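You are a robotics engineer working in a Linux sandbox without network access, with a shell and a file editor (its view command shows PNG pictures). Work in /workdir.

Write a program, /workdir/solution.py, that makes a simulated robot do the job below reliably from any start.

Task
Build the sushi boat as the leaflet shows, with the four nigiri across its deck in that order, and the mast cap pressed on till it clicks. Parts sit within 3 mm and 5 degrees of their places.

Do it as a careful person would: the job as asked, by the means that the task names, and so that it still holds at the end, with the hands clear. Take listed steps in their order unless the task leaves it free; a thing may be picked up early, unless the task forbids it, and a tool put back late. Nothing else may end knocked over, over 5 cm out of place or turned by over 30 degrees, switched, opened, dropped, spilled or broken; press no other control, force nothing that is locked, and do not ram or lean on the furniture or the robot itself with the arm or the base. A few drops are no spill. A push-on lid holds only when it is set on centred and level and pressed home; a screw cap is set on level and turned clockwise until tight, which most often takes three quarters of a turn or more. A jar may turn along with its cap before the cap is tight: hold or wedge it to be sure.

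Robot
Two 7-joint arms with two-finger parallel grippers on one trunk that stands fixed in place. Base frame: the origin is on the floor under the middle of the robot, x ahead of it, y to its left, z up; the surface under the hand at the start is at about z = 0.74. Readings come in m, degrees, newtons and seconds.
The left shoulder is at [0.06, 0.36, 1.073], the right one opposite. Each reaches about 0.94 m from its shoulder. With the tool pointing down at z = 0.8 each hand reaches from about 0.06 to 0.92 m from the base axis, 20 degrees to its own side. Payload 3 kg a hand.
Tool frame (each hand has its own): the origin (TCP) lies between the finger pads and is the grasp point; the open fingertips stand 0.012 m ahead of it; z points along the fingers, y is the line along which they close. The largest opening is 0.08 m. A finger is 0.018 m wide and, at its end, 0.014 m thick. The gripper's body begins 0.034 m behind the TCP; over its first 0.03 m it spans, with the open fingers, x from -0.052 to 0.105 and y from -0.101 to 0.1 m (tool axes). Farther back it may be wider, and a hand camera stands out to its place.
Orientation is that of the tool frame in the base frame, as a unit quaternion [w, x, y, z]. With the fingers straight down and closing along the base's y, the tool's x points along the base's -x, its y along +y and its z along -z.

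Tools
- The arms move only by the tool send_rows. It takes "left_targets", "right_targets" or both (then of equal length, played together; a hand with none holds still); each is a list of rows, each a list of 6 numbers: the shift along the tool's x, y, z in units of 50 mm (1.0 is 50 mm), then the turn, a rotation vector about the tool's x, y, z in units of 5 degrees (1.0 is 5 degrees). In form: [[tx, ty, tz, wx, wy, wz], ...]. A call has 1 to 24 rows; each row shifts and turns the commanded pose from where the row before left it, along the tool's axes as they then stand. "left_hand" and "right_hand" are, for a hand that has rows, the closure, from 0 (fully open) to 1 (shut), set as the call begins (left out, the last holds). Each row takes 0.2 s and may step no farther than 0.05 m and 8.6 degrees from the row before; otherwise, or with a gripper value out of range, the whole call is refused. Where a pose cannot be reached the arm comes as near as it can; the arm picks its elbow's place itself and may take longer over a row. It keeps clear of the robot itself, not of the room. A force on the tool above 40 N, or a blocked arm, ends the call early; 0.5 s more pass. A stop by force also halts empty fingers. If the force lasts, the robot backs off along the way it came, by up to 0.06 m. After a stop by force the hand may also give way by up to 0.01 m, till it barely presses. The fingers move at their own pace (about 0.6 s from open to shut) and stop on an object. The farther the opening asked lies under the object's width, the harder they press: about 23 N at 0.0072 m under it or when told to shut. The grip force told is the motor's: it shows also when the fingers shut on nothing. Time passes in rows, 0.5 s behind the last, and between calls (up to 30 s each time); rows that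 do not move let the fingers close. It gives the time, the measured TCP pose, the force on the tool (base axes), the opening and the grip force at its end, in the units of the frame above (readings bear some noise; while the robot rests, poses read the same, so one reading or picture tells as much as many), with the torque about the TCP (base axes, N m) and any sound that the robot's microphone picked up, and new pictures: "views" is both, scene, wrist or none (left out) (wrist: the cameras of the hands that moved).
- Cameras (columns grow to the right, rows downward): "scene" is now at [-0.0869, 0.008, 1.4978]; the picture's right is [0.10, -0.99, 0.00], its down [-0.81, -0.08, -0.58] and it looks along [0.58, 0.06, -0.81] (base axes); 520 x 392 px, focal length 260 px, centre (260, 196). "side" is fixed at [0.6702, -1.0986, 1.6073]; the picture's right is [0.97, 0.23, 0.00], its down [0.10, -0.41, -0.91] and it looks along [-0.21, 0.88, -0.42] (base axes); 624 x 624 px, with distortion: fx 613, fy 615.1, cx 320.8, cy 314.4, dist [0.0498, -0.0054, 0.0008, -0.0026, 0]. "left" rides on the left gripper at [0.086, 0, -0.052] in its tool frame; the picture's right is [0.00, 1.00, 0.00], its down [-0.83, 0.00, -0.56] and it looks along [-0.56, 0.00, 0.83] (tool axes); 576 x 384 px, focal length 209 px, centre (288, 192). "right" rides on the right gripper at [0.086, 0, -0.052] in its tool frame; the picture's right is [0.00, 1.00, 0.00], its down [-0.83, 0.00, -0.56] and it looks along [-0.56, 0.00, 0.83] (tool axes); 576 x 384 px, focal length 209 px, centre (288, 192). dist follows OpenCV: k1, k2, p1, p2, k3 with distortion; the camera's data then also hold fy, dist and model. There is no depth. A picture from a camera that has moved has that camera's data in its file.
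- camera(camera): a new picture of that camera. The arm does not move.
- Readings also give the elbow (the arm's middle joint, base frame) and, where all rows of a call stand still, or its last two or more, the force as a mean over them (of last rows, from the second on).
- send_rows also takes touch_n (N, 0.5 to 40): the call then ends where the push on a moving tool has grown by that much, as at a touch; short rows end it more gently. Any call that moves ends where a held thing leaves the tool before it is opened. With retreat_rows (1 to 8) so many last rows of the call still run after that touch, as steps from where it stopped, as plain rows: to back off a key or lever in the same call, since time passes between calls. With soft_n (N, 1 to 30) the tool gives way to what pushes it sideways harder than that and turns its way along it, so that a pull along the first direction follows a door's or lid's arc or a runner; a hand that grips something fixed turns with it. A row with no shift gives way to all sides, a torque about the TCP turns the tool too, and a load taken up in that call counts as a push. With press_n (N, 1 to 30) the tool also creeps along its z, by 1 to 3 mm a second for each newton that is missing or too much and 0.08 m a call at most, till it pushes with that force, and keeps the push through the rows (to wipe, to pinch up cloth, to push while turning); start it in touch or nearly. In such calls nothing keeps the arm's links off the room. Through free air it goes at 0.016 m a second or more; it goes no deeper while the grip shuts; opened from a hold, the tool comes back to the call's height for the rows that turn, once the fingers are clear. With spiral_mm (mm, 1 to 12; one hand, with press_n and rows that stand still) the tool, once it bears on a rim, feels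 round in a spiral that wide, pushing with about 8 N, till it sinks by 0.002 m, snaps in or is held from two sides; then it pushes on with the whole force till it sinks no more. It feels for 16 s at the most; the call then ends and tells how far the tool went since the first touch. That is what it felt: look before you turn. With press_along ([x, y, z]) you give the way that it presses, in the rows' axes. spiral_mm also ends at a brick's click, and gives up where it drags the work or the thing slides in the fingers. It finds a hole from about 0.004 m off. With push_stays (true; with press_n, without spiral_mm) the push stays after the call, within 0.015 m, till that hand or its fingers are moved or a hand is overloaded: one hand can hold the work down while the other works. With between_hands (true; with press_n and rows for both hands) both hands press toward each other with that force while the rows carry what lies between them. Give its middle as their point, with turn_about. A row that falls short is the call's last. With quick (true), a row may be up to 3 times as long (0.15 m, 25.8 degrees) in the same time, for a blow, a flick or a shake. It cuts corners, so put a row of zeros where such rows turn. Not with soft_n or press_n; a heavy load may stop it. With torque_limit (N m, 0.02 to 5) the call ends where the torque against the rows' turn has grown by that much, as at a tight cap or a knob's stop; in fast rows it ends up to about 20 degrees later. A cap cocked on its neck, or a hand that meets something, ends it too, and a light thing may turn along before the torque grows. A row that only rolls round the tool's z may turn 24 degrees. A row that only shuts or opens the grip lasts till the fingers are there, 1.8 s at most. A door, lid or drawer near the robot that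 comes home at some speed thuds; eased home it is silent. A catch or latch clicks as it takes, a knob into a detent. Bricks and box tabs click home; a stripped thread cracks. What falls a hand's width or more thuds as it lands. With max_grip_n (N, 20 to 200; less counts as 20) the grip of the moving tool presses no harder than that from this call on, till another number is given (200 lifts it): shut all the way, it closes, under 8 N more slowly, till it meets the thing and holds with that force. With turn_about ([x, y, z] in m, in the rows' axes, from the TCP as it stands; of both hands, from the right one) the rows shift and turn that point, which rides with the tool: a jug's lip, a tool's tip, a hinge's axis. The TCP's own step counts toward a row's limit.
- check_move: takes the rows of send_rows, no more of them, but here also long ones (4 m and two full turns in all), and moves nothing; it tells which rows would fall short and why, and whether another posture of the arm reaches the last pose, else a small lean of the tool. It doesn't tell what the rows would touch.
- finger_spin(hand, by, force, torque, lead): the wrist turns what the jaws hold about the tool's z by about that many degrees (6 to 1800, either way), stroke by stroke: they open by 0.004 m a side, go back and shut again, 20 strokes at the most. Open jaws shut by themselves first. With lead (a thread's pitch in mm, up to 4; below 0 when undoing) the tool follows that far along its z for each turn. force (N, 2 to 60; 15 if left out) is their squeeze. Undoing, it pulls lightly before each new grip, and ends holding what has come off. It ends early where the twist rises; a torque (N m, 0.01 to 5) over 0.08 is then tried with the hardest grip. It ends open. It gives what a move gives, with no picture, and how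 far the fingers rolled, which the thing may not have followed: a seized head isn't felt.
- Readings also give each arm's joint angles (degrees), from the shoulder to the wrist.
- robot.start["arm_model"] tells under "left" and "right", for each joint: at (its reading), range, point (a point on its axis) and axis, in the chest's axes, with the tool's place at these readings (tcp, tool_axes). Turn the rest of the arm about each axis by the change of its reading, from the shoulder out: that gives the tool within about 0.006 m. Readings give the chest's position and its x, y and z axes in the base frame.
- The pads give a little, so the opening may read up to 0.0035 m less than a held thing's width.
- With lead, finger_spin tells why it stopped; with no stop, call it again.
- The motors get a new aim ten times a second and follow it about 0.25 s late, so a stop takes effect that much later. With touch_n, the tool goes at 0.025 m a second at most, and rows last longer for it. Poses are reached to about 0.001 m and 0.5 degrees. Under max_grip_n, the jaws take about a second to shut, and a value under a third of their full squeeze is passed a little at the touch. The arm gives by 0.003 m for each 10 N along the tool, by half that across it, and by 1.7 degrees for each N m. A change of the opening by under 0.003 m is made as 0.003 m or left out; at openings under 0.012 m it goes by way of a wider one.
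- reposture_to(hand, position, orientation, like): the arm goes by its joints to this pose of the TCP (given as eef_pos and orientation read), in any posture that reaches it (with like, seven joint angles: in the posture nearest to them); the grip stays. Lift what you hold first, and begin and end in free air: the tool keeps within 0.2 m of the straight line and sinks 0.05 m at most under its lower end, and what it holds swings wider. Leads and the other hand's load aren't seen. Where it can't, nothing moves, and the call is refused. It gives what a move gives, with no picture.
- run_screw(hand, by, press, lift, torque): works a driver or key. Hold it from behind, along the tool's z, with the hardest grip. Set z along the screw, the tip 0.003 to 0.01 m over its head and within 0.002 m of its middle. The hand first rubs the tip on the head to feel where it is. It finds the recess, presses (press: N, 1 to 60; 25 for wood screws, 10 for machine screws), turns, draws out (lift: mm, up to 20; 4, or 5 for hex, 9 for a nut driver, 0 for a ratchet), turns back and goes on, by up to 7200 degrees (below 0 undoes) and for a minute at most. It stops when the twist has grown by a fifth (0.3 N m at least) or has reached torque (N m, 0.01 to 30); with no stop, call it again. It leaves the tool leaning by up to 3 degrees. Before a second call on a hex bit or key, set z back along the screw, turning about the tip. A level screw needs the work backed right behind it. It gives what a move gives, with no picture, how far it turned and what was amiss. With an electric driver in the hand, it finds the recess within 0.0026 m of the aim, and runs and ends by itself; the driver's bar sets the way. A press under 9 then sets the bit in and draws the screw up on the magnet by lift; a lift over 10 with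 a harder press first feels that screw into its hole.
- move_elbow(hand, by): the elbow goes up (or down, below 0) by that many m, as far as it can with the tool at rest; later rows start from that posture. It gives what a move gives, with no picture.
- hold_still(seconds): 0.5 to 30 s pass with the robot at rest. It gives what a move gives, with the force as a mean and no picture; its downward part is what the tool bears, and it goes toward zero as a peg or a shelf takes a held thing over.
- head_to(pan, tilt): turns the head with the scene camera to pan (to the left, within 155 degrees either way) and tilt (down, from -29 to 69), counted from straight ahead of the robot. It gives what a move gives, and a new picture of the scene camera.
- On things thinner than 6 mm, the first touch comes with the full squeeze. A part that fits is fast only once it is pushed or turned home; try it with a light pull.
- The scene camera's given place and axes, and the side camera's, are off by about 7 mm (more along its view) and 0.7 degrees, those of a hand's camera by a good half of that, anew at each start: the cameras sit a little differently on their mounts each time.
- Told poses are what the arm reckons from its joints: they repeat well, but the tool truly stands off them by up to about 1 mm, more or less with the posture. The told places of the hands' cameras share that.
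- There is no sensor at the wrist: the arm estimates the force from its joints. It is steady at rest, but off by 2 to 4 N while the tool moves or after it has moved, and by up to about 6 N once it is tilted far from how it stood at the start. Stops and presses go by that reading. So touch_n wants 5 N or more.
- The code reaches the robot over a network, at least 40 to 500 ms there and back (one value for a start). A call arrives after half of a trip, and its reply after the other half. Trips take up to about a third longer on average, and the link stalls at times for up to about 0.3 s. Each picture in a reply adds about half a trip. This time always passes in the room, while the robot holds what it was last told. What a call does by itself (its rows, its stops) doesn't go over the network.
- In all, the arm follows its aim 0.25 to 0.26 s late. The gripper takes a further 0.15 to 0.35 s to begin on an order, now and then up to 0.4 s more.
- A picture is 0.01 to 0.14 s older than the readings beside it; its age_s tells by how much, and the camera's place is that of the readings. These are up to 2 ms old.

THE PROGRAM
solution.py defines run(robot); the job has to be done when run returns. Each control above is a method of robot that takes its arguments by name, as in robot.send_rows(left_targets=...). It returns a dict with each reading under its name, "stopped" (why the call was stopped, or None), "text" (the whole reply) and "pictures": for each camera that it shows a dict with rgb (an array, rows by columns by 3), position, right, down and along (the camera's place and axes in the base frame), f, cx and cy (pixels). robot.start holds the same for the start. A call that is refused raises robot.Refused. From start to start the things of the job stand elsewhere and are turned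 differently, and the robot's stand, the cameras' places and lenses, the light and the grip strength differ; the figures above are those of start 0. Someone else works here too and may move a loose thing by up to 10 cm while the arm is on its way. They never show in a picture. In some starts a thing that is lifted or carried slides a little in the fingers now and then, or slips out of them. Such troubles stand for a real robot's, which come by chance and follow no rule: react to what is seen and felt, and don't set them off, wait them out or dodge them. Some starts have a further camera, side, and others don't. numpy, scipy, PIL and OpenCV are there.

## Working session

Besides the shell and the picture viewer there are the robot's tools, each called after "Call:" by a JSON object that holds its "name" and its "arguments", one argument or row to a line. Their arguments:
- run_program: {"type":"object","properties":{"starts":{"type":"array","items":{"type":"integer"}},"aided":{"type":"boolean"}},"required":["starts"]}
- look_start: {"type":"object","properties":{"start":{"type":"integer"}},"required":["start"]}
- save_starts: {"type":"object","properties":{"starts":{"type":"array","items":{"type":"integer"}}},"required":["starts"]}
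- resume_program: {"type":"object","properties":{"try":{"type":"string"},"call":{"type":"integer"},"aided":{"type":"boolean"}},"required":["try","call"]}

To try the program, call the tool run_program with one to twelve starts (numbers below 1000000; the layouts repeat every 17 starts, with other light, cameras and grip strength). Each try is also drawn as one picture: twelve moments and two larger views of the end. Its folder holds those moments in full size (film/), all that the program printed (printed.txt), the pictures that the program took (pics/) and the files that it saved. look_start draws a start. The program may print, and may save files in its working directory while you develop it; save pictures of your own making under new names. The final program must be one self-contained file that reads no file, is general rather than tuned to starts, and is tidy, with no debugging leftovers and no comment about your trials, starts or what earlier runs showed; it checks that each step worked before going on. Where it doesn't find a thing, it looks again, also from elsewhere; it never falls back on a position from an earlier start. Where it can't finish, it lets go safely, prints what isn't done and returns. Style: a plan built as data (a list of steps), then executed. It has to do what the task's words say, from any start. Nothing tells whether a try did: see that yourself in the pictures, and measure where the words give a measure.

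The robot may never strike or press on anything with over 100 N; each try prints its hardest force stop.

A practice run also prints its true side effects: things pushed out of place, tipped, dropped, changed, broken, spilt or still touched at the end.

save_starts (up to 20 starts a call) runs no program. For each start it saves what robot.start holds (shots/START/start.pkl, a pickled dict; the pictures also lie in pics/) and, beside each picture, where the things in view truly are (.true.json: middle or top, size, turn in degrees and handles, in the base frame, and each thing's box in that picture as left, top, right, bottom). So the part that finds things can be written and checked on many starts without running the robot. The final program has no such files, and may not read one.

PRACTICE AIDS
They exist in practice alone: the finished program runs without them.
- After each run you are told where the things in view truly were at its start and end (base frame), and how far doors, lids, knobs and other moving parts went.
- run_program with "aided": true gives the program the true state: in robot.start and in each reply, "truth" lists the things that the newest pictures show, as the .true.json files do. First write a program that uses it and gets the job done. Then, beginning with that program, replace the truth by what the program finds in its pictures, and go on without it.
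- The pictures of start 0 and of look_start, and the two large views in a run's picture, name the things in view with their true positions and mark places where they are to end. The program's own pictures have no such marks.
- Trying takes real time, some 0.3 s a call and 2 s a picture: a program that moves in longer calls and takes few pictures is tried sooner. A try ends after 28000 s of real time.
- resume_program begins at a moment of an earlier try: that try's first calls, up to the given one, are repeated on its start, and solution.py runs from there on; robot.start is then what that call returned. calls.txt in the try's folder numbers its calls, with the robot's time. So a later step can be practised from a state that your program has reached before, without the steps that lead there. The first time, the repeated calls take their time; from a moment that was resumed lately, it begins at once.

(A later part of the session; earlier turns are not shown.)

```bash
cd /workdir && cat src/e_parts.py src/l_scene.py dev/log.py dev/rv.py dev/q45.py dev/q46.py
```

```text
# ---------------------------------------------------------------- the models

HULL_TOP = 52
SOCKET, PEG, PIN_X, PIN_Y = 160, -148, 75, 61.6


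def hull_shape():
    """The origin is the middle of the recess, level with the top; x points to the bow."""
    side = [(-180, 50), (-140, 64.2), (-90, 73.2), (0, 76.3), (90, 73.2), (150, 58.3), (210, 34.4), (260, 5.3)]
    flank = [(-105, 48), (-105, 70.5), *side[2:5], (105, 69.5), (105, 48)]
    slabs = [mirrored(side[:2] + flank[1:2]), mirrored(flank[5:6] + side[5:]), flank, [(x, -y) for x, y in flank]]
    solids = [Solid(prism(slab, -12, 0), 'pine', drawn=False) for slab in slabs]
    solids += [Solid(prism(mirrored(side), -14, -12), 'pine', drawn=False),
               Solid(prism(mirrored(side), -HULL_TOP, -14), 'walnut', drawn=False),
               Solid(block(10, 10, 0, 8, PEG) + ring(8, 8, 10, PEG), 'pine'),
               Solid(block(16, 16, 0, 14, SOCKET), 'walnut'),
               Solid([(x, y, z) for x, z in ((216, 0), (247, 0), (272, 28), (258, 35)) for y in (-6, 6)], drawn=False)]
    solids += [Solid(lathe([(2.9, 0), (2.9, 8.8), (1.9, 10)], x, y), smooth=True)
               for x in (-PIN_X, PIN_X) for y in (-PIN_Y, PIN_Y)]
    lines = (loop(prism(mirrored(side), 0)) + loop(ring(105, 48, 0)) + loop(ring(105, 48, -12))
             + loop(ring(6.2, 6.2, 14, SOCKET)))
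    return Shape(solids, lines, spacing=5)


def deck_shape():
    solids = [Solid(block(104.3, 47.2, 2, 12), 'green'), Solid(block(102.3, 45.2, 0, 2), 'green', drawn=False)]
    solids += [Solid(block(3.9, 35, 13, 28, x), 'walnut') for x in (-100.3, 100.3)]
    return Shape(solids, spacing=4)


def railing_shape():
    return Shape([Solid(block(87, 6, 17, 25), 'red'), Solid(block(83.8, 6, 0, 17), 'red')], spacing=4)


def cabin_shape():
    return Shape([Solid(block(22, 22, 0, 38), 'pine'), Solid(block(8, 8, 38, 44) + ring(6, 6, 46), 'pine')],
                 loop(ring(10.4, 10.4, 0)))


def roof_shape():
    return Shape([Solid(block(27, 27, 0, 10) + ring(4, 4, 26), 'blue'),
                  Solid(lathe([(3.2, 26), (3.2, 28), (0.5, 33)]), 'brass', smooth=True)], loop(ring(8.4, 8.4, 0)))


def nigiri_shape(colour):
    """An arch of topping along y on a rounded block of rice."""
    top = [(29.8 * u, 25.5 - 6.5 * u * u) for u in np.linspace(-1, 1, 7)]
    under = [(29.8 * u, 19.4 - 5.9 * u * u) for u in np.linspace(-1, 1, 7)]
    solids = [Solid([(x, y, z) for x in (-13, 13) for y, z in top[k:k + 2] + under[k:k + 2]], colour, drawn=False)
              for k in range(6)]
    solids.append(Solid(ring(9, 20.2, 0) + block(11.7, 20.2, 3, 20) + block(9, 23, 3, 20), 'rice', smooth=True))
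    if colour == 'omelette':
        solids.append(Solid(block(13.5, 5, 18, 26) + ring(11.3, 5, 2), 'walnut', drawn=False))
    lines = [edge for x in (-13, 13) for edge in loop([(x, y, z) for y, z in top + under[::-1]])]
    lines += [((-13, y, z), (13, y, z)) for y, z in (top[0], top[-1], under[0], under[-1])]
    return Shape(solids, lines)


def mast_shape():
    return Shape([Solid(ring(4, 4, 0) + block(6, 6, 2.5, 75), 'walnut'), Solid(block(8.9, 8.9, 75, 80), 'walnut'),
                  Solid(block(4, 4, 80, 167) + ring(3, 3, 171), 'walnut'),
                  Solid(lathe([(3.05, 171), (3.05, 179.7), (1.75, 181)]), 'brass', smooth=True)])


def sail_shape():
    solids = [Solid(block(46, 7, z, z + 8.3), 'walnut') for z in (0, 77.7)]
    solids += [Solid(block(42, 6.8, 8.3, 21), 'blue'), Solid(block(42, 6.8, 21, 77.7), 'cloth')]
    solids += [Solid(block(8, 0.2, 54.5, 70.5, 27 * side, 6.8 * side), 'red', drawn=False) for side in (-1, 1)]
    return Shape(solids, loop(ring(4.4, 4.4, 86)))


def cap_shape():
    knob = [(7.5, 11), (9.2, 14), (9.4, 17), (8.2, 20), (5.1, 23.5), (0.5, 27)]
    return Shape([Solid(lathe([(8, 0), (8, 11)]), 'brass', smooth=True), Solid(lathe(knob), 'brass', smooth=True)],
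                 spacing=2)


def stand_shape():
    return Shape([Solid(block(50.5, 62, 0, 26), 'oak'), Solid(block(4, 4, 26, 50, -8, 45), drawn=False)], spacing=5)


def slate_shape():
    return Shape([Solid(block(115, 45, 0, 12), 'slate')], spacing=5)


def leaflet_shape():
    """A board that leans back along y, with its prop behind it."""
    face = [(-210, -96.5, 2), (210, -96.5, 2), (210, 96.5, 267), (-210, 96.5, 267)]
    back = [(x, y + 2, z - 2) for x, y, z in face]
    prop = back + [(x, 98.5, 0) for x in (-210, 210)]
    return Shape([Solid(face + back, 'paper', drawn=False), Solid(prop, drawn=False)], loop(face), spacing=10)


@lru_cache(maxsize=None)
def hand_shape(opening, margin, whole=True):
    """The gripper in its tool frame, grown by the margin except at the pads."""
    solids = [Solid(ring(19 + margin, 101 + margin, margin - 34) + ring(25 + margin, 103 + margin, -104)
                    + ring(32 + margin, 25, -90))]
    if whole:
        camera = [(94 + margin, margin - 50), (106 + margin, -68), (88, -84), (30, -102), (30, margin - 87)]
        solids += [Solid([(x, side * (12 + margin), z) for x, z in camera for side in (-1, 1)]),
                   Solid(block(11 + margin, 16 + margin, -80, margin - 44, x=-41)),
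                   Solid(block(44 + margin, 67 + margin, -140, -104, y=23)),
                   Solid(block(44 + margin, 44 + margin, -190, -104))]
    sections = [[(9, 0, 13.2, 12.3 + margin / 2 * whole), (9, 0, 14.7, -7)],
                [(10, 6, 14.7, -7), (11, 6, 22.6, -19), (11, 3, 26, -34)]]
    for side, section in itertools.product((-1, 1), sections):
        solids.append(Solid([(i * (half + margin / 2), side * (opening / 2 + y), z)
                             for half, inner, outer, z in section for i in (-1, 1)
                             for y in (inner, outer + margin / 2)]))
    return Shape(solids, spacing=6)


# ---------------------------------------------------------------- what stands where

class Scene:
    def __init__(self):
        self.things = make_things()
        self.built = []
        self.ground = None

    def __getitem__(self, name):
        return self.things[name]

    def known(self, *without):
        return [thing for thing in self.things.values() if thing.pose is not None and thing not in without]

    def obstacles(self, *without):
        clouds = [apply(thing.pose, thing.shape.skin.points) for thing in self.known(*without) if not thing.held]
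        return np.vstack([np.zeros((0, 3)), *clouds])

    def relocate(self, thing, pose):
        """Gives a thing a new pose; what is built on the hull goes with the hull."""
        for part in self.built if thing is self['hull'] else []:
            part.pose = pose @ inverse(thing.pose) @ part.pose
        thing.pose = pose

    def as_built(self, thing):
        """A thing as it looks now, and the other things that are known."""
        if thing is not self['hull'] or not self.built:
            return thing, self.known(thing)
        back = inverse(thing.pose)
        solids = [Solid(apply(back @ part.pose, solid.corners) / MM, solid.colour, solid.smooth, solid.drawn)
                  for part in [thing, *self.built] for solid in part.shape.solids]
        return replace(thing, shape=Shape(solids, thing.shape.lines, spacing=5)), self.known(thing, *self.built)

    def mark_ground(self):
        """The table is known to lie between the things that stand on it."""
        self.ground = ConvexHull(self.obstacles()[:, :2]).equations

    def inland(self, points):
        """How far points are inside the ground that is known."""
        return -(points[:, :2] @ self.ground[:, :2].T + self.ground[:, 2]).max(axis=1)

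    def on_ground(self, points, margin=0):
        return self.inland(points) > 0.01 + margin

    def free_spots(self, thing, near):
        """Open places on the table, the best first; what can roll is kept away from the edge."""
        grid = np.mgrid[0.3:0.72:0.015, -0.5:0.5:0.015].reshape(2, -1).T
        grid = grid[self.on_ground(grid, 0.6 * thing.shape.radius)]
        room = cKDTree(self.obstacles(thing)[:, :2]).query(grid)[0]
        merit = np.minimum(room, 0.12) - 0.1 * np.linalg.norm(grid - near[:2], axis=1)
        merit += 0.35 * np.minimum(self.inland(grid), 0.1) * thing.round
        spots = []
        for spot in grid[np.argsort(-merit)]:
            if all(np.linalg.norm(spot - other) > (0.09 if len(spots) < 5 else 0.04) for other in spots):
                spots.append(spot)
        return spots[:20]

    def parking_poses(self, thing, rest, spot):
        """Poses, all lying like rest, in which a thing can be left at a spot."""
        obstacles = self.obstacles(thing)
        for yaw in range(0, 360 if tilt_of(rest) else 180, 45):
            pose = shift(*spot) @ turn('z', yaw) @ rest
            pose = raised(pose, TABLE - thing.shape.lowest(pose))
            crowded_in = thing.shape.contains(apply(inverse(pose), obstacles), 0.015).any()
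            if not crowded_in and self.on_ground(apply(pose, thing.shape.corners)).all():
                yield pose


# ---- development logging (not part of the final program)
import pickle, time, traceback
DBG = []
LOG = []
REC = []
SEEN = {}
NOW = {'truth': None, 't': 0}
def note(*a):
    LOG.append('%6.1f ' % NOW['t'] + ' '.join(str(x) for x in a))
def vec(v):
    return '[' + ' '.join('%.1f' % x for x in v) + ']'
TN = {'hull': 'boat hull', 'deck': 'bamboo deck', 'cabin': 'boat cabin', 'roof': 'cabin roof', 'railing': 'boat railing', 'other railing': 'boat railing',
      'mast': 'boat mast', 'sail': 'boat sail', 'cap': 'mast cap', 'slate': 'sushi slate', 'leaflet': 'sushi boat leaflet', **{n: n + ' nigiri' for n in NIGIRI}}
def vs_truth(thing, pose):
    m = apply(pose, thing.shape.middle)
    c = [t for t in NOW['truth'] or [] if t['name'] == TN.get(thing.name)]
    if not c:
        return ''
    t = min(c, key=lambda t: np.linalg.norm(m - t['centre']))
    d = (m - t['centre']) / MM
    if thing.name == 'hull':
        d[2] = (pose[2, 3] - 0.792) / MM
    per = 360 / min(thing.folds, 4)
    return 'err' + vec(d) + ' yaw%.1f tilt%.0f/%s' % ((np.arctan2(pose[1, 0], pose[0, 0]) / DEG - t['yaw'] + per / 2) % per - per / 2, tilt_of(pose), t.get('tilt'))
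class Spy:
    def __init__(self, robot):
        self.r = robot; self.start = robot.start; self.Refused = robot.Refused; self.n = 0
    def __getattr__(self, name):
        def call(**k):
            self.n += 1
            try:
                rep = getattr(self.r, name)(**k)
            except self.Refused as e:
                note('REFUSED', name, str(e)[:150]); raise
            NOW['t'] = rep.get('time_s', NOW['t']); NOW['call'] = self.n
            if k.get('views'):
                NOW['truth'] = rep.get('truth')
                busy = [TN.get(a.load.name) for a in NOW['b'].arms if a.load] + [NOW.get('last')]
                NOW['last'] = busy[0]
                for t in NOW['truth'] or []:
                    was = SEEN.get(t['name'])
                    if was and t['name'] not in busy and t['name'] != 'boat railing' and np.linalg.norm(np.subtract(was, t['centre'])) > 0.0025:
                        note('TRUTH', t['name'], 'moved', vec(np.subtract(t['centre'], was) / MM))
                    SEEN[t['name']] = t['centre']
            if rep.get('stopped') and 'as much as was asked' not in rep['stopped'] or rep.get('heard'):
                side = 'left' if 'left_targets' in k or k.get('hand') == 'left' else 'right'
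                note('  stop:', str(rep.get('stopped'))[:60], 'heard', rep.get('heard'), 'F', vec(rep[side + '_contact_force']))
            return rep
        return call
def wrap(cls, name, before=None, after=None):
    f = getattr(cls, name)
    def g(*a, **k):
        if before: before(*a, **k)
        r = f(*a, **k)
        if after: after(r, *a, **k)
        return r
    setattr(cls, name, g)
VIEWS = []
def _pic(v, arm, *a):
    v.k = len(VIEWS); VIEWS.append(dict(side=arm.side, jpg=cv2.imencode('.png', v.rgb)[1], tool=v.tool, told=camera_pose(arm.reading['pictures'][arm.side]), read=arm.pose, opening=arm.opening, truth=NOW['truth'], t=NOW['t'], call=NOW.get('call')))
wrap(Arm, 'take_picture', after=_pic)
_track = track
def track(thing, slack, views, scene):
    p = thing.pose; s0 = edge_support(thing, views, scene); s = _track(thing, slack, views, scene); NOW['fit'] = (p, thing.pose, s, s0); return s
def state(b):
    return {n: (t.pose, t.held) for n, t in b.scene.things.items()}
def _refit0(b, thing, slack, views):
    REC.append(dict(kind='refit', name=thing.name, slack=slack, views=[v.k for v in views], state=state(b)))
def delta(thing, p, q):
    return vec(np.r_[(apply(q @ inverse(p), thing.at(p).pivot) - thing.at(p).pivot) / MM, to_vector(q @ inverse(p))[3:] / DEG])
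def _refit(r, b, thing, slack, views):
    p, q, s, s0 = NOW['fit']; REC[-1]['result'] = (q, s)
    note(' #%d' % (len(REC) - 1), thing.name, 'held' * thing.held, '%.2f>%.2f' % (s0, s), '' if r else 'REJECTED', delta(thing, p, q), vs_truth(thing, views[-1].tool @ p if thing.held else q))
wrap(Builder, 'refit', _refit0, _refit)
def _load0(b, arm, view):
    NOW['prior'] = arm.load.pose
    REC.append(dict(kind='load', name=arm.load.name, views=[view.k], state=state(b), ref=NOW['ref']))
def _load(r, b, arm, view):
    thing = arm.load; p = NOW['prior']; REC[-1]['result'] = (thing.pose, 0); took = thing.pose is not p
    note(' #%d' % (len(REC) - 1), thing.name, 'ASKEW gap%.1f' % (arm.opening / MM) * (not r), 'held %.2f' % edge_support(thing.at(p), [view], b.scene.known()), vs_truth(thing, view.tool @ p),
         *(['SLID %.2f' % edge_support(thing, [view], b.scene.known()), delta(thing, p, thing.pose), vs_truth(thing, view.tool @ thing.pose)] if took else []))
wrap(Builder, 'follow_load', _load0, _load)
wrap(Arm, 'squeeze_gently', after=lambda r, a, *x: note('  squeezed', '%.1f/%.1f' % (a.opening / MM, a.read('finger_force'))))
def _spot0(b, thing, views, *a):
    DBG.clear(); NOW['was'] = thing.pose
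    REC.append(dict(kind='spot', name=thing.name, args=a, views=[v.k for v in views], state=state(b)))
def _spot(r, b, thing, views, *a):
    d = [x for x in DBG if x[1] is thing.pose]; REC[-1]['result'] = (thing.pose if r else None, 0)
    mv = np.linalg.norm(thing.middle - thing.at(NOW['was']).middle) / MM if r and NOW['was'] is not None else 0
    note(' #%d spot' % (len(REC) - 1), thing.name, len(views), 'views', ('ratio%.2f sup%.2f moved%.0f ' % (d[0][2] / d[0][3], d[0][4], mv) + vs_truth(thing, thing.pose)) if r else 'NOT FOUND')
    if mv > 12: print('moved:', thing.name, round(mv), 'at', NOW['t'])
wrap(Builder, 'spot', _spot0, _spot)
wrap(Builder, 'approach', lambda b, t, h: note('APPROACH', t.name, h.arm.side, 'cost%.1f' % h.cost, 'w%.0f open%.0f' % (h.grip.width / MM, h.opening / MM), 'lean%.0f' % (180 - tilt_of(h.tool)), vec(h.grip.pose[:3, 3] / MM), 'call', NOW.get('call')))
wrap(Builder, 'grasp', lambda b, t, h, d: (note('GRASP', t.name), NOW.update(ref=len(VIEWS) + 1)), lambda r, b, t, h, d: note('  gap%.1f force%.1f' % (h.arm.opening / MM, h.arm.read('finger_force')), 'in hand', delta(t, inverse(h.grip.pose), t.pose)))
wrap(Builder, 'park', lambda b, a, *x: note('PARK', a.load.name))
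wrap(Builder, 'insert', lambda b, a, s: note('INSERT', s.part, 'call', NOW.get('call')))
wrap(Builder, 'search', lambda b, t, *x: note('SEARCH', t.name))
wrap(Builder, 'lower', lambda b, *x: NOW.update(pecks=len(SETTLE)), lambda r, b, a, p, *x: note('  lowered', r, 'pecks', len(SETTLE) - NOW['pecks'], 'at', vec(to_vector(inverse(p) @ a.pose @ a.load.pose) / FIT_UNITS)))
wrap(Builder, 'shows', after=lambda r, b, t, v, *x: note('  shows', r, 'v%d %.2f col%.3f' % (v[-1].k, edge_support(t, v, b.scene.known()), Search(t, v, b.scene.known(t)).scores(t.pose[None])[0][0] / len(v))))
wrap(Arm, 'move', lambda a, *x, **k: NOW.update(f0=a.read('contact_force')), lambda r, a, g, *x, **k: r or note('  touch', vec((a.pose - g)[:3, 3] / MM), 'F', vec(NOW['f0']), vec(a.read('contact_force'))))
wrap(Builder, 'line_up', after=lambda r, b, a, s, sp: a.load.hangs and note('  lined up', delta(a.load, inverse(a.taken.grip.pose), a.load.pose), vs_truth(a.load, a.pose @ a.load.pose)))
wrap(Builder, 'recover', lambda b: note('RECOVER'))
def _rel(b, a, o):
    note('RELEASE', a.load.name, 'F', vec(a.read('contact_force')))
wrap(Builder, 'release', _rel)
wrap(Builder, 'in_place', after=lambda r, b, s, *x: note('IN PLACE' if r else 'NOT IN PLACE', s.part))
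wrap(Arm, 'press', after=lambda r, a, f: note('press', f, vec(a.pose[:3, 3] / MM), a.sounds))
def _settle0(a, goal):
    NOW['n0'] = NOW.get('call')
wrap(Arm, 'settle', _settle0, lambda r, a, goal: SETTLE.append((NOW['call'] - NOW['n0'], *to_vector(inverse(goal) @ a.pose) / FIT_UNITS)))
SETTLE = []
_print = print
def print(*a):
    note('PRINT', *a); _print('%.0f' % NOW['t'], *a)
_Builder_init = Builder.__init__
def _init(b, robot):
    _Builder_init(b, robot); NOW['b'] = b
Builder.__init__ = _init
_run = run
def run(robot):
    t0 = time.process_time()
    try:
        _run(Spy(robot))
    except Exception:
        _print(traceback.format_exc()[-1200:])
    finally:
        b = NOW['b']
        open('log.txt', 'w').write('\n'.join(LOG) + '\n')
        start = {k: v for k, v in robot.start.items() if k != 'pictures'}
        for k in range(0, len(VIEWS), 60):
            pickle.dump(VIEWS[k:k + 60], open('views%02d.pkl' % (k // 60), 'wb'))
        pickle.dump(dict(rec=REC, settle=SETTLE, start=start, cams={a.side: (a.camera.nominal, a.camera.mount) for a in b.arms}, end=state(b)), open('rec.pkl', 'wb'))
        _print('cpu %.0f s, %d pictures' % (time.process_time() - t0, len(VIEWS)))
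wrap(Builder, 'hand_over', lambda b, g: note('HAND OVER', g.load.name, g.side, 'call', NOW.get('call')), lambda r, b, g: note('  handed', *[(a.load.name, delta(a.load, inverse(a.taken.grip.pose), a.load.pose), vs_truth(a.load, a.pose @ a.load.pose)) for a in b.arms if a.load]))
wrap(Builder, 'close_on', lambda b, t, h: t.held and note('  offered', vs_truth(t, h.pose)))
wrap(Builder, 'pull_out', lambda b, t: note('PULL OUT', t.name, 'call', NOW.get('call')))
wrap(Builder, 'shed', lambda b, a: note('SHED', a.load.name, 'gap%.1f' % (a.opening / MM)))
wrap(Builder, 'undone', lambda b, s: note('INSPECT call', NOW.get('call')), lambda r, b, s: note('UNDONE', [x.part for x in r]))
"""show recorded fits: rv.py RUN rec... ; draws the result on the views"""
exec(open('/workdir/dev/lib.py').read()); DBG=[]
def load_run(n):
    f=glob.glob('/workdir/runs/%03d_start%s/rec.pkl'%(int(str(n).split('_')[0]),(str(n).split('_')+['*'])[1]))[0]; R=pickle.load(open(f,'rb')); cams={}
    if 'views' not in R: R['views']=[v for g in sorted(glob.glob(f[:-7]+'views*.pkl')) for v in pickle.load(open(g,'rb'))]
    for h,(nom,m) in R['cams'].items():
        cams[h]=Camera(Lens(dict(f=208.9,cx=288,cy=192,rgb=np.zeros((384,576,3)))),nom); cams[h].mount=m
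    R['view']=lambda k:View(cams[R['views'][k]['side']],cv2.imdecode(R['views'][k]['jpg'],1),R['views'][k]['tool'],R['views'][k]['opening'])
    return R
K=make_things()
def restore(R,i):
    r=R['rec'][i]; S=Scene(); S.things=K
    for n,(p,h) in r['state'].items(): S[n].pose,S[n].held=p,h
    return r,S,[R['view'](k) for k in r['views']]
if __name__=='__main__':
    R=load_run(sys.argv[1]); ims=[]
    for a in sys.argv[2:]:
        if a[0]=='v':
            im=np.ascontiguousarray(R['view'](int(a[1:])).rgb[::-1,::-1,::-1]); ims.append(cv2.resize(im,None,fx=1.35,fy=1.35)); continue
        r,S,V=restore(R,int(a.rstrip('+'))); t=S[r['name']]
        if r['result'][0] is not None: t.pose=r['result'][0]
        for v in (V if a[-1]=='+' else V[-1:]):
            im=draw([v],[t] if t.pose is not None else [],None,1,1.35,S.known()); cv2.putText(im,a+' '+t.name,(30,20),0,.6,(0,255,255),2); ims.append(im)
    while len(ims)%2: ims.append(ims[0]*0)
    cv2.imwrite('/workdir/v/d.png',np.vstack([np.hstack(ims[i:i+2]) for i in range(0,len(ims),2)]))
exec(open('/workdir/dev/rv.py').read().split("if __name__")[0])
R=load_run(sys.argv[1]); r,S,V=restore(R,int(sys.argv[2])); t=S[r['name']]
print(r['args'], t.middle)
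model,others=S.as_built(t)
lifts,near,radius=r['args']
tr=[u for u in R['views'][r['views'][-1]]['truth'] if t.name in u['name']]; print(tr)
se=Search(model,V,others,near,radius)
for rep in range(3):
  for p in se.candidates(lifts,2,0,0)+[t.pose]:
    q,m=se.judge(p); tot,most=se.scores(q[None]); 
    print((t.at(p).middle*1000).round(),'tilt%.0f'%tilt_of(p),'ratio %.2f'%(se.scores(p[None])[0][0]/se.scores(p[None])[1][0]),'->',(t.at(q).middle*1000).round(),'tilt%.0f merit %.3f tot %.2f most %.2f sup %.2f'%(tilt_of(q),m,tot[0],most[0],edge_support(t.at(q),V,others)),len(se.possible(q[None])))
  print()
p=shift(-0.03)@t.pose; q,m=se.judge(p); print(m,t.at(q).middle,se.scores(q[None]),edge_support(t.at(q),V,others),len(se.possible(q[None])))
import re,glob,collections,numpy as np
D=collections.defaultdict(list); bad=[]
for f in sorted(glob.glob('/workdir/runs/0[345]*/log.txt')):
    n=int(f.split('/')[3][:3])
    if n<36: continue
    for l in open(f):
        m=re.search(r'#(\d+) spot (.+?) (\d+) views ratio(\S+) sup(\S+) moved(\d+) err\[(.*?)\] yaw(\S+) tilt(\d+)/(\S+)',l)
        if not m or int(m[1])<14: continue
        name=m[2].replace('other ',''); nv=int(m[3]); e=np.array(m[7].split(),float); 
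        wrong=np.linalg.norm(e[:2])>4.5 or (m[10]!='None' and min(abs(int(m[9])-int(m[10])),99)>15)
        if wrong:
            if '198' not in f or int(m[1])<93: bad.append((f.split('/')[3],m[1],name,nv,m[4],m[5],e.tolist(),m[9],m[10]))
        else: D[name,min(nv,5)if nv>3 else 3].append((float(m[5]),float(m[4])))
for k in sorted(D):
    a=np.array(D[k]); print(k,len(a),'sup',np.percentile(a[:,0],[0,2,10,50]).round(2),'ratio',np.percentile(a[:,1],[0,2,10,50]).round(2))
for b in bad: print(*b)
```

```bash
cd /workdir && cat src/k_kit.py src/f_view.py; cat dev/lib.py dev/edit.py dev/build.sh; export OMP_NUM_THREADS=1 OPENBLAS_NUM_THREADS=1; python dev/q46.py
```

```text
# ---------------------------------------------------------------- the kit

NIGIRI = ('tuna', 'omelette', 'prawn', 'mackerel')
RAILINGS = ('railing', 'other railing')
SAIL_ON_STAND = shift(-8 * MM, 45 * MM, 26 * MM)
MAST_IN_STAND = shift(30 * MM, -40 * MM, 4 * MM)
STAND_DEPTH = 24


@dataclass(eq=False)
class Grip:
    """The tool's pose in the frame of a thing, and the thing's width between the fingers."""
    pose: np.ndarray
    width: float
    cost: float = 0
    final: bool = True  # good for building the thing in, not just for moving it


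def grips(point, width, leans=(0,), roll=0, yaw=0, short=0, twist=0, cost=0, final=True):
    """Grips on a point (mm): from above but for a roll and a lean to either side, and stopping short by some mm."""
    above = shift(*np.multiply(point, MM)) @ turn('x', roll) @ turn('z', yaw)
    tool = POINT_DOWN @ turn('z', twist) @ shift(z=-short * MM)
    return [Grip(above @ turn('y', lean) @ tool, width * MM, cost, final)
            for lean in sorted({*leans, *np.negative(leans)})]


def railing_grips():
    places = ((0, 22, 0), (0, 28, 1), (-35, 24, 2), (35, 24, 2), (-72, 30, 2), (72, 30, 2))
    choices = [grip for x, z, cost in places
               for grip in grips((x, 0, z), 12, (0, 15, 30), cost=cost, final=abs(x) < 50)]
    for x, yaw in itertools.product((-70, -35, 35, 70), (0, 180)):
        choices += grips((x, 0, 12.5), 25, roll=90, yaw=yaw, short=7.5, cost=abs(x) / 35, final=False)
    for x in (-70, -35, 35, 70):
        choices += grips((x, 0, 2), 12, [165], cost=abs(x) / 35, final=False)
    return choices


def cabin_grips():
    return (grips((0, 0, 27), 44, (0, 15, 30)) + grips((0, 0, 25), 44, (38, 52, 60), short=7, cost=3)
            + grips((0, 0, 21), 44, (75, 90, 128, 142, 160, 180), short=7, cost=3, final=False))


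def roof_grips():
    return (grips((0, 0, 13.3), 54) + grips((0, 0, 15), 54, [15], cost=4)
            + grips((-14, 0, 13.3), 54, cost=2) + grips((14, 0, 13.3), 54, cost=2)
            + grips((0, 0, 5), 54, (130, 150, 180), cost=2, final=False))


def sail_grips():
    """Lying flat, the sail is too wide for the fingers except at the tips of its spars."""
    choices = grips((0, 0, 83), 14, (0, 15))
    for x, z, yaw in itertools.product((-52.8, -52, 52, 52.8), (4.15, 81.85), (0, 180)):
        choices += grips((x, 0, z), 8.3, roll=90, yaw=yaw, short=6.5, cost=abs(x) - 50, final=False)
    return choices


def nigiri_grips():
    ends = (0, 0, 16.3)
    choices = grips(ends, 60, (0, 10, 20), short=1) + grips(ends, 60, (0, 10, 20, 30), short=5, cost=1.5)
    choices += grips(ends, 60, (35, 45, 55), short=5, cost=2)
    choices += grips(ends, 60, (45, 55, 65, 75, 90), short=8, final=False)
    choices += grips(ends, 60, (125, 135, 145, 165, 180), short=8, cost=2, final=False)
    for y, short in itertools.product((0, -10, 10), (0, 6)):
        choices += grips((0, y, 21), 27, (0, 20, 40), yaw=90, short=short, cost=abs(y) / 4 + short / 6, final=False)
    return choices


def cap_grips():
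    middle = (0, 0, 14)
    choices = grips(middle, 18.4, (0, 90), short=5.5) + grips(middle, 18.4, (75, 105), short=6.5, cost=1)
    choices += grips(middle, 18.4, (45, 60), short=7.5, cost=2)
    for twist, z in itertools.product((-60, -30, 0, 30, 60, 90), (9, 14, 19)):
        choices += grips((0, 0, z), 27 if twist else 18.4, (60, 75, 90, 105, 120), short=7, twist=twist,
                         cost=1 + abs(twist) / 30 + abs(z - 14) / 5, final=False)
    return choices


def make_things():
    upright, on_side, on_face, upside_down = np.eye(4), turn('y', 90), turn('x', 90), turn('y', 180)
    things = [
        Thing('hull', hull_shape(), sharpness=0.15),  # till the cameras are calibrated
        Thing('leaflet', leaflet_shape(), sharpness=0.55),
        Thing('slate', slate_shape(), folds=2),
        Thing('stand', stand_shape()),
        Thing('deck', deck_shape(), folds=2, rests=[upright],
              grips=grips((100.3, 0, 26), 7.8, yaw=90) + grips((100.3, 0, 26), 7.8, yaw=-90)),
        *(Thing(name, railing_shape(), folds=2, rests=[upright], falls=[upside_down, on_face],
                grips=railing_grips()) for name in RAILINGS),
        Thing('cabin', cabin_shape(), folds=4, rests=[upright], falls=[upside_down, turn('y', 153.4), on_side],
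              grips=cabin_grips()),
        Thing('roof', roof_shape(), folds=4, rests=[upright], falls=[turn('y', 139)], grips=roof_grips()),
        *(Thing(name, nigiri_shape(name), folds=2, rests=[upright, on_side], falls=[upside_down], soft=True,
                grips=nigiri_grips()) for name in NIGIRI),
        Thing('mast', mast_shape(), folds=4, rests=[turn('y', 88)], hangs=True, sharpness=0.3,
              grips=grips((0, 0, 158), 8, (0, 15)) + grips((0, 0, 110), 8, (60, 75, 90), short=4.5, cost=7)),
        Thing('sail', sail_shape(), folds=2, falls=[upright, on_face], hangs=True, grips=sail_grips()),
        Thing('cap', cap_shape(), folds=72, rests=[turn('y', 85), upright], grips=cap_grips(), sharpness=0.17),
    ]
    return {thing.name: thing for thing in things}


# ---------------------------------------------------------------- pictures

@dataclass(eq=False)
class Thing:
    """Its pose is in the base frame or, while it is held, in the frame of the tool."""
    name: str
    shape: Shape
    pose: np.ndarray = None
    held: bool = False
    folds: int = 1      # it is the same after so many equal turns about z
    rests: tuple = ()   # the ways it can lie, the proper one first; none for a thing that is never tilted
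    falls: tuple = ()   # further ways in which it can lie after a fall
    grips: tuple = ()
    soft: bool = False
    hangs: bool = False  # so far below the fingers that the least swing counts
    sharpness: float = 0.33  # the least share of its edges that show in a picture
    misses: Counter = field(default_factory=Counter)  # how often an arm has failed with a grip

    @property
    def middle(self):
        return apply(self.pose, self.shape.middle)

    @property
    def pivot(self):
        return np.zeros(3) if self.held else self.middle

    @property
    def stands(self):
        """Whether it is upright in a hole or on a peg."""
        return self.hangs and tilt_of(self.pose) < 10 and self.pose[2, 3] > TABLE + 2 * MM

    @property
    def round(self):
        return self.folds > 4

    @cached_property
    def spins(self):
        return np.array([turn('z', 360 * k / self.folds) for k in range(self.folds)])

    def at(self, pose):
        return replace(self, pose=pose)

    def allow_falls(self):
        self.rests, self.falls = [*self.rests[:1], *self.falls, *self.rests[1:]], ()


PEDESTAL = Thing('pedestal', Shape([Solid(block(165, 520, -40, 10))]), shift(z=TABLE))  # that bears the arms


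class Camera:
    """A hand's camera: where it is said to sit on the tool, and where it has been found to sit."""

    def __init__(self, lens, nominal):
        self.lens, self.nominal, self.mount = lens, nominal, nominal

    def viewpoint(self, target, distance, bearing, elevation):
        """The tool's pose that makes the camera look at the target from this direction (degrees)."""
        tool = turn('z', bearing) @ turn('y', elevation - 56) @ POINT_DOWN
        camera = tool @ self.mount
        return shift(*(target - distance * camera[:3, 2] - camera[:3, 3])) @ tool


class View:
    def __init__(self, camera, rgb, tool, opening):
        self.camera, self.lens, self.rgb, self.tool = camera, camera.lens, rgb, tool
        self.image = rgb.astype(np.float32) / 255
        self.hand = Thing('hand', hand_shape(round(opening / MM) - 1, 3, whole=False), shift(z=MM), held=True)

    @property
    def pose(self):
        return self.tool @ self.camera.mount

    def frame(self, thing):
        """What takes the frame that the thing's pose is given in to the camera's frame."""
        return inverse(self.camera.mount if thing.held else self.pose)

    def unhidden(self, points, others):
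        """Which of these points in the camera's frame are in the picture, with nothing before them."""
        seen = self.lens.covers(points)
        for other in [self.hand, *others]:
            back = inverse(self.frame(other) @ other.pose)
            seen[seen] = ~other.shape.hides(apply(back, points[seen]), back[:3, 3])
        return seen

    def edges_of(self, thing, scene):
        """Indices of the thing's edge points that show here."""
        pose, edges = self.frame(thing) @ thing.pose, thing.shape.edges
        index = np.flatnonzero(edges.facing(inverse(pose)[:3, 3]))
        others = [other for other in scene if other.name != thing.name]
        return index[self.unhidden(apply(pose, edges.points[index]), [thing, *others])]

    def outline(self, thing, solid):
        """The pixels that a solid of a thing covers, as a polygon."""
        corners = apply(self.frame(thing) @ thing.pose, solid.corners)
        ahead, behind = corners[corners[:, 2] > 0.01], corners[corners[:, 2] <= 0.01]
        cuts = [a + (b - a) * (a[2] - 0.01) / (a[2] - b[2]) for a in ahead for b in behind]
        pixels = self.lens.project(np.vstack([ahead, *cuts])) if len(ahead) else [(-9, -9)]
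        return cv2.convexHull(np.round(pixels).astype(np.int32))

    def evidence(self, materials, scene):
        """How far each pixel speaks for each material; known things account for the pixels that they cover."""
        codes = self.rgb // 4 @ np.array([64 * 64, 64, 1])
        maps = np.array([odds(material, 'table', codes) for material in materials])
        for layer in [maps[k] for k in np.flatnonzero(materials == 'rice')]:
            glare = cv2.morphologyEx((layer > 0).astype(np.uint8), cv2.MORPH_OPEN, np.ones((37, 37), np.uint8))
            layer[(cv2.dilate(glare, np.ones((37, 37), np.uint8)) > 0) & (layer > 0)] = -0.2
        for printed in [maps[k] for k in np.flatnonzero(materials == 'paper')]:
            printed[:] = cv2.morphologyEx(cv2.blur(printed, (5, 5)), cv2.MORPH_CLOSE, np.ones((35, 35), np.uint8))
        covers = {}
        for thing in [self.hand, PEDESTAL, *scene]:
            for solid in thing.shape.solids:
                cover = covers.setdefault(solid.colour, np.zeros(codes.shape, np.uint8))
                cv2.fillConvexPoly(cover, self.outline(thing, solid), 1)
        for colour, cover in covers.items():
            inside = np.nonzero(cv2.dilate(cover, np.ones((3, 3), np.uint8)))
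            for material, layer in zip(materials, maps):
                beyond = odds(material, colour, codes[inside]) if colour else 0
                beyond, least = (1.4 * beyond - 0.4, -1) if colour == 'slate' else (2 * beyond - 1, 0)
                layer[inside] = np.maximum(np.minimum(layer[inside], beyond), least)
        maps[:, [0, -1]] = maps[:, :, [0, -1]] = 0
        return maps
"""dev helpers: load the sources and the survey data"""
import sys,pickle,time,glob,os
FILES=sorted(glob.glob('/workdir/src/*.py'))
for f in FILES: exec(compile(open(f).read(),f,'exec'))
np.set_printoptions(precision=2,suppress=True,linewidth=200)
STARTS=sorted(int(os.path.basename(f)[1:-4]) for f in glob.glob('/workdir/data/s*.pkl'))
def qpose(r,h):
    q=r[h+'_orientation']; T=shift(*r[h+'_eef_pos']); T[:3,:3]=Rotation.from_quat([q[1],q[2],q[3],q[0]]).as_matrix(); return T
def load_survey(s):
    D=pickle.load(open(f'/workdir/data/s{s}.pkl','rb')); st=D['start']
    cams={h:Camera(Lens(st['pictures'][h]),inverse(qpose(st,h))@camera_pose(st['pictures'][h])) for h in ('left','right')}
    views=[View(cams[h],p['rgb'],camera_pose(p)@inverse(cams[h].nominal),o) for h,p,o in D['log']]
    return D,cams,views
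def draw(views,things,out,cols=3,scale=1.0,scene=None,focus=None,size=(300,300)):
    ims=[]
    for i,v in enumerate(views):
        im=cv2.resize((255*(v.rgb[...,::-1]/255.)**0.8).astype('u1'),None,fx=scale,fy=scale,interpolation=cv2.INTER_CUBIC)
        n=0
        for t in things:
            ix=v.edges_of(t,scene if scene is not None else things)
            if len(ix)<4: continue
            px=v.lens.project(apply(v.frame(t)@t.pose,t.shape.edges.points[ix])); w=Trace(t,v,ix).match(3)[1]
            if t is focus: n=len(ix)
            for p,ww in zip(px,w): cv2.circle(im,tuple(np.round(((p+.5)*scale-.5)*8).astype(int)),5,(0,255,0) if ww>0.08 else (255,0,255),-1,cv2.LINE_AA,3)
        if focus is not None:
            if not n: continue
            c=v.lens.project(apply(v.frame(focus),focus.middle))*scale; im=cv2.getRectSubPix(im,size,(round(c[0])+.5,round(c[1])+.5))
        im=np.ascontiguousarray(im[::-1,::-1]); cv2.putText(im,str(i),(5,20),0,0.6,(0,255,255),2); ims.append(im)
    while len(ims)%cols: ims.append(ims[0]*0)
    im=np.vstack([np.hstack(ims[i:i+cols]) for i in range(0,len(ims),cols)])
    if out: cv2.imwrite(out,im)
    return im
def sub(f,a,b):
    f='/workdir/src/'+f if '/' not in f else f
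    s=open(f).read(); assert s.count(a)==1,(f,a,s.count(a)); open(f,'w').write(s.replace(a,b))
def between(f,a,b,new):
    """replace from the start of a up to (not including) b"""
    f='/workdir/src/'+f if '/' not in f else f
    s=open(f).read(); assert s.count(a)==1,(f,a,s.count(a)); i=s.index(a); j=s.index(b,i+1) if b else len(s); open(f,'w').write(s[:i]+new+s[j:])
cd /workdir; cat src/*.py $1 > solution.py
[ -n "$1" ] && sed -i 's/^        shown = most > 0.06 \* len/        DBG.append((trial.name, trial.pose, total, most, support))\n&/' solution.py
python -c "import ast;ast.parse(open('solution.py').read())"; wc -l solution.py
('cabin', 3) 50 sup [0.73 0.74 0.79 0.82] ratio [0.28 0.41 0.58 0.82]
('cabin', 4) 1 sup [0.6 0.6 0.6 0.6] ratio [1.04 1.04 1.04 1.04]
('cap', 3) 72 sup [0.24 0.26 0.32 0.42] ratio [0.32 0.8  0.87 0.98]
('cap', 4) 6 sup [0.34 0.35 0.37 0.44] ratio [0.7  0.71 0.76 0.82]
('deck', 3) 54 sup [0.66 0.67 0.75 0.8 ] ratio [0.6  0.69 0.9  0.97]
('deck', 4) 2 sup [0.46 0.47 0.49 0.6 ] ratio [0.9  0.9  0.91 0.94]
('mackerel', 3) 57 sup [0.5  0.58 0.64 0.75] ratio [0.07 0.2  0.36 0.86]
('mackerel', 4) 4 sup [0.51 0.51 0.52 0.58] ratio [0.2  0.24 0.4  0.9 ]
('mackerel', 5) 1 sup [0.76 0.76 0.76 0.76] ratio [1.08 1.08 1.08 1.08]
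('omelette', 3) 68 sup [0.45 0.59 0.65 0.77] ratio [0.33 0.64 0.69 0.83]
('omelette', 4) 1 sup [0.66 0.66 0.66 0.66] ratio [0.93 0.93 0.93 0.93]
('omelette', 5) 2 sup [0.71 0.71 0.71 0.73] ratio [0.81 0.81 0.81 0.82]
('prawn', 3) 84 sup [0.49 0.51 0.59 0.74] ratio [0.22 0.32 0.42 0.65]
('prawn', 4) 1 sup [0.74 0.74 0.74 0.74] ratio [0.92 0.92 0.92 0.92]
('prawn', 5) 1 sup [0.73 0.73 0.73 0.73] ratio [0.89 0.89 0.89 0.89]
('railing', 3) 120 sup [0.57 0.6  0.82 0.92] ratio [0.46 0.71 0.89 1.12]
('railing', 4) 16 sup [0.52 0.52 0.53 0.61] ratio [1.05 1.05 1.05 1.09]
('roof', 3) 50 sup [0.44 0.53 0.56 0.62] ratio [0.29 0.65 0.76 0.86]
('roof', 4) 1 sup [0.63 0.63 0.63 0.63] ratio [0.93 0.93 0.93 0.93]
('sail', 3) 1 sup [0.55 0.55 0.55 0.55] ratio [0.2 0.2 0.2 0.2]
('tuna', 3) 68 sup [0.53 0.56 0.67 0.76] ratio [0.4  0.45 0.6  0.81]
('tuna', 4) 4 sup [0.62 0.63 0.66 0.8 ] ratio [0.81 0.81 0.83 0.88]
('tuna', 5) 1 sup [0.63 0.63 0.63 0.63] ratio [0.7 0.7 0.7 0.7]
036_start16 34 railing 4 0.90 0.43 [6.0, 3.1, 32.4] 0 90
036_start16 40 railing 4 1.09 0.63 [-0.5, 0.6, 2.8] 70 90
038_start58 150 cap 3 0.82 0.17 [-1.0, -1.6, 3.8] 0 85
038_start68 14 deck 3 0.71 0.46 [16.5, -76.4, -0.5] 0 0
038_start68 196 cap 3 1.19 0.42 [-76.6, 61.8, -216.7] 85 0
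038_start68 197 cap 4 1.13 0.35 [20.1, 73.1, -164.9] 85 0
038_start68 198 cap 3 1.15 0.47 [41.5, 79.7, -165.0] 85 0
038_start68 199 cap 4 0.27 0.33 [216.1, 157.2, -198.4] 96 0
038_start68 217 cap 3 0.17 0.41 [330.0, 147.5, -215.8] 85 0
038_start68 218 cap 4 0.86 0.35 [286.8, 152.8, -185.6] 31 0
038_start68 219 cap 2 0.48 0.20 [333.0, 143.0, -212.6] 0 0
038_start68 222 cap 12 0.73 0.27 [328.5, 157.1, -194.0] 48 0
038_start68 223 cap 3 0.16 0.25 [343.9, 144.2, -160.3] 85 0
038_start68 226 cap 12 0.76 0.33 [354.8, 162.2, -197.2] 92 0
038_start68 229 cap 12 0.94 0.29 [357.3, 153.9, -192.8] 45 0
038_start68 232 cap 12 1.01 0.32 [357.7, 153.9, -193.1] 45 0
038_start68 235 cap 12 0.79 0.50 [359.6, 146.1, -186.8] 72 0
038_start68 238 cap 12 0.78 0.46 [359.1, 146.6, -186.2] 67 0
038_start82 14 deck 3 0.59 0.45 [37.6, 76.5, -0.6] 0 0
042_start111 76 tuna 3 0.24 0.34 [-54.5, -48.6, 0.6] 0 0
042_start116 14 deck 3 0.74 0.60 [13.1, 82.5, -0.6] 0 0
042_start84 92 railing 3 1.14 0.84 [0.3, -4.0, 0.4] 0 180
042_start84 300 railing 3 1.14 0.85 [0.7, -3.6, 0.5] 0 180
042_start84 408 railing 3 1.14 0.84 [0.1, -3.0, 0.1] 0 180
042_start84 460 railing 3 1.18 0.85 [0.1, -3.3, 0.4] 0 180
042_start84 564 railing 3 1.17 0.85 [0.4, -2.6, -0.1] 0 180
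042_start84 616 railing 3 1.15 0.84 [0.6, -3.6, 0.3] 0 180
042_start84 668 railing 3 1.15 0.84 [-0.3, -3.9, 0.4] 0 180
042_start84 720 railing 3 1.16 0.84 [0.4, -3.8, 0.4] 0 180
042_start84 772 railing 3 1.14 0.84 [0.6, -3.4, 0.4] 0 180
042_start84 824 railing 3 1.15 0.85 [0.4, -3.9, 0.1] 0 180
042_start84 876 railing 3 1.18 0.85 [0.2, -3.6, 0.7] 0 180
042_start84 980 railing 3 1.16 0.85 [0.6, -4.1, 0.8] 0 180
042_start84 1084 railing 3 1.14 0.85 [0.5, -3.5, 0.4] 0 180
045_start129 145 cap 3 0.41 0.33 [-65.8, 81.1, 0.1] 85 86
045_start132 164 cap 3 0.40 0.24 [-51.4, -26.1, -0.3] 85 85
046_start138 179 mackerel 4 0.47 0.40 [6.1, -0.9, 9.6] 102 0
046_start138 180 mackerel 3 0.48 0.44 [-166.3, 54.1, -0.7] 0 0
046_start143 89 prawn 3 0.32 0.55 [-78.0, 29.4, 0.7] 5 0
046_start143 140 cap 3 0.95 0.27 [-3.2, 4.4, 0.3] 85 85
046_start145 182 omelette 4 0.59 0.41 [0.4, -1.6, 10.8] 35 0
046_start147 83 omelette 4 0.48 0.45 [72.8, -299.7, 46.7] 130 0
046_start147 84 omelette 4 0.51 0.40 [67.2, -301.4, 52.7] 90 0
046_start147 85 omelette 4 0.80 0.40 [64.6, -300.4, 52.4] 90 0
046_start147 86 omelette 3 0.69 0.38 [58.6, -294.9, 52.8] 158 0
046_start147 87 omelette 3 0.65 0.41 [65.4, -296.2, 54.5] 148 0
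046_start147 88 omelette 4 0.75 0.44 [64.9, -296.3, 58.2] 143 0
046_start147 89 omelette 4 0.84 0.34 [46.9, -295.1, 51.7] 101 0
046_start147 90 omelette 3 0.84 0.38 [54.6, -296.6, 58.4] 106 0
046_start147 99 omelette 4 0.82 0.49 [56.6, -293.3, 52.3] 107 0
055_start198 91 prawn 4 0.46 0.34 [-0.6, -3.9, 3.9] 124 47
055_start198 92 prawn 4 0.37 0.40 [-1.4, -3.5, 3.4] 130 47
055_start199 14 deck 3 0.26 0.36 [28.6, -4.0, -0.3] 0 0
055_start58 17 deck 3 0.73 0.57 [-68.4, -4.3, -0.1] 0 0
```

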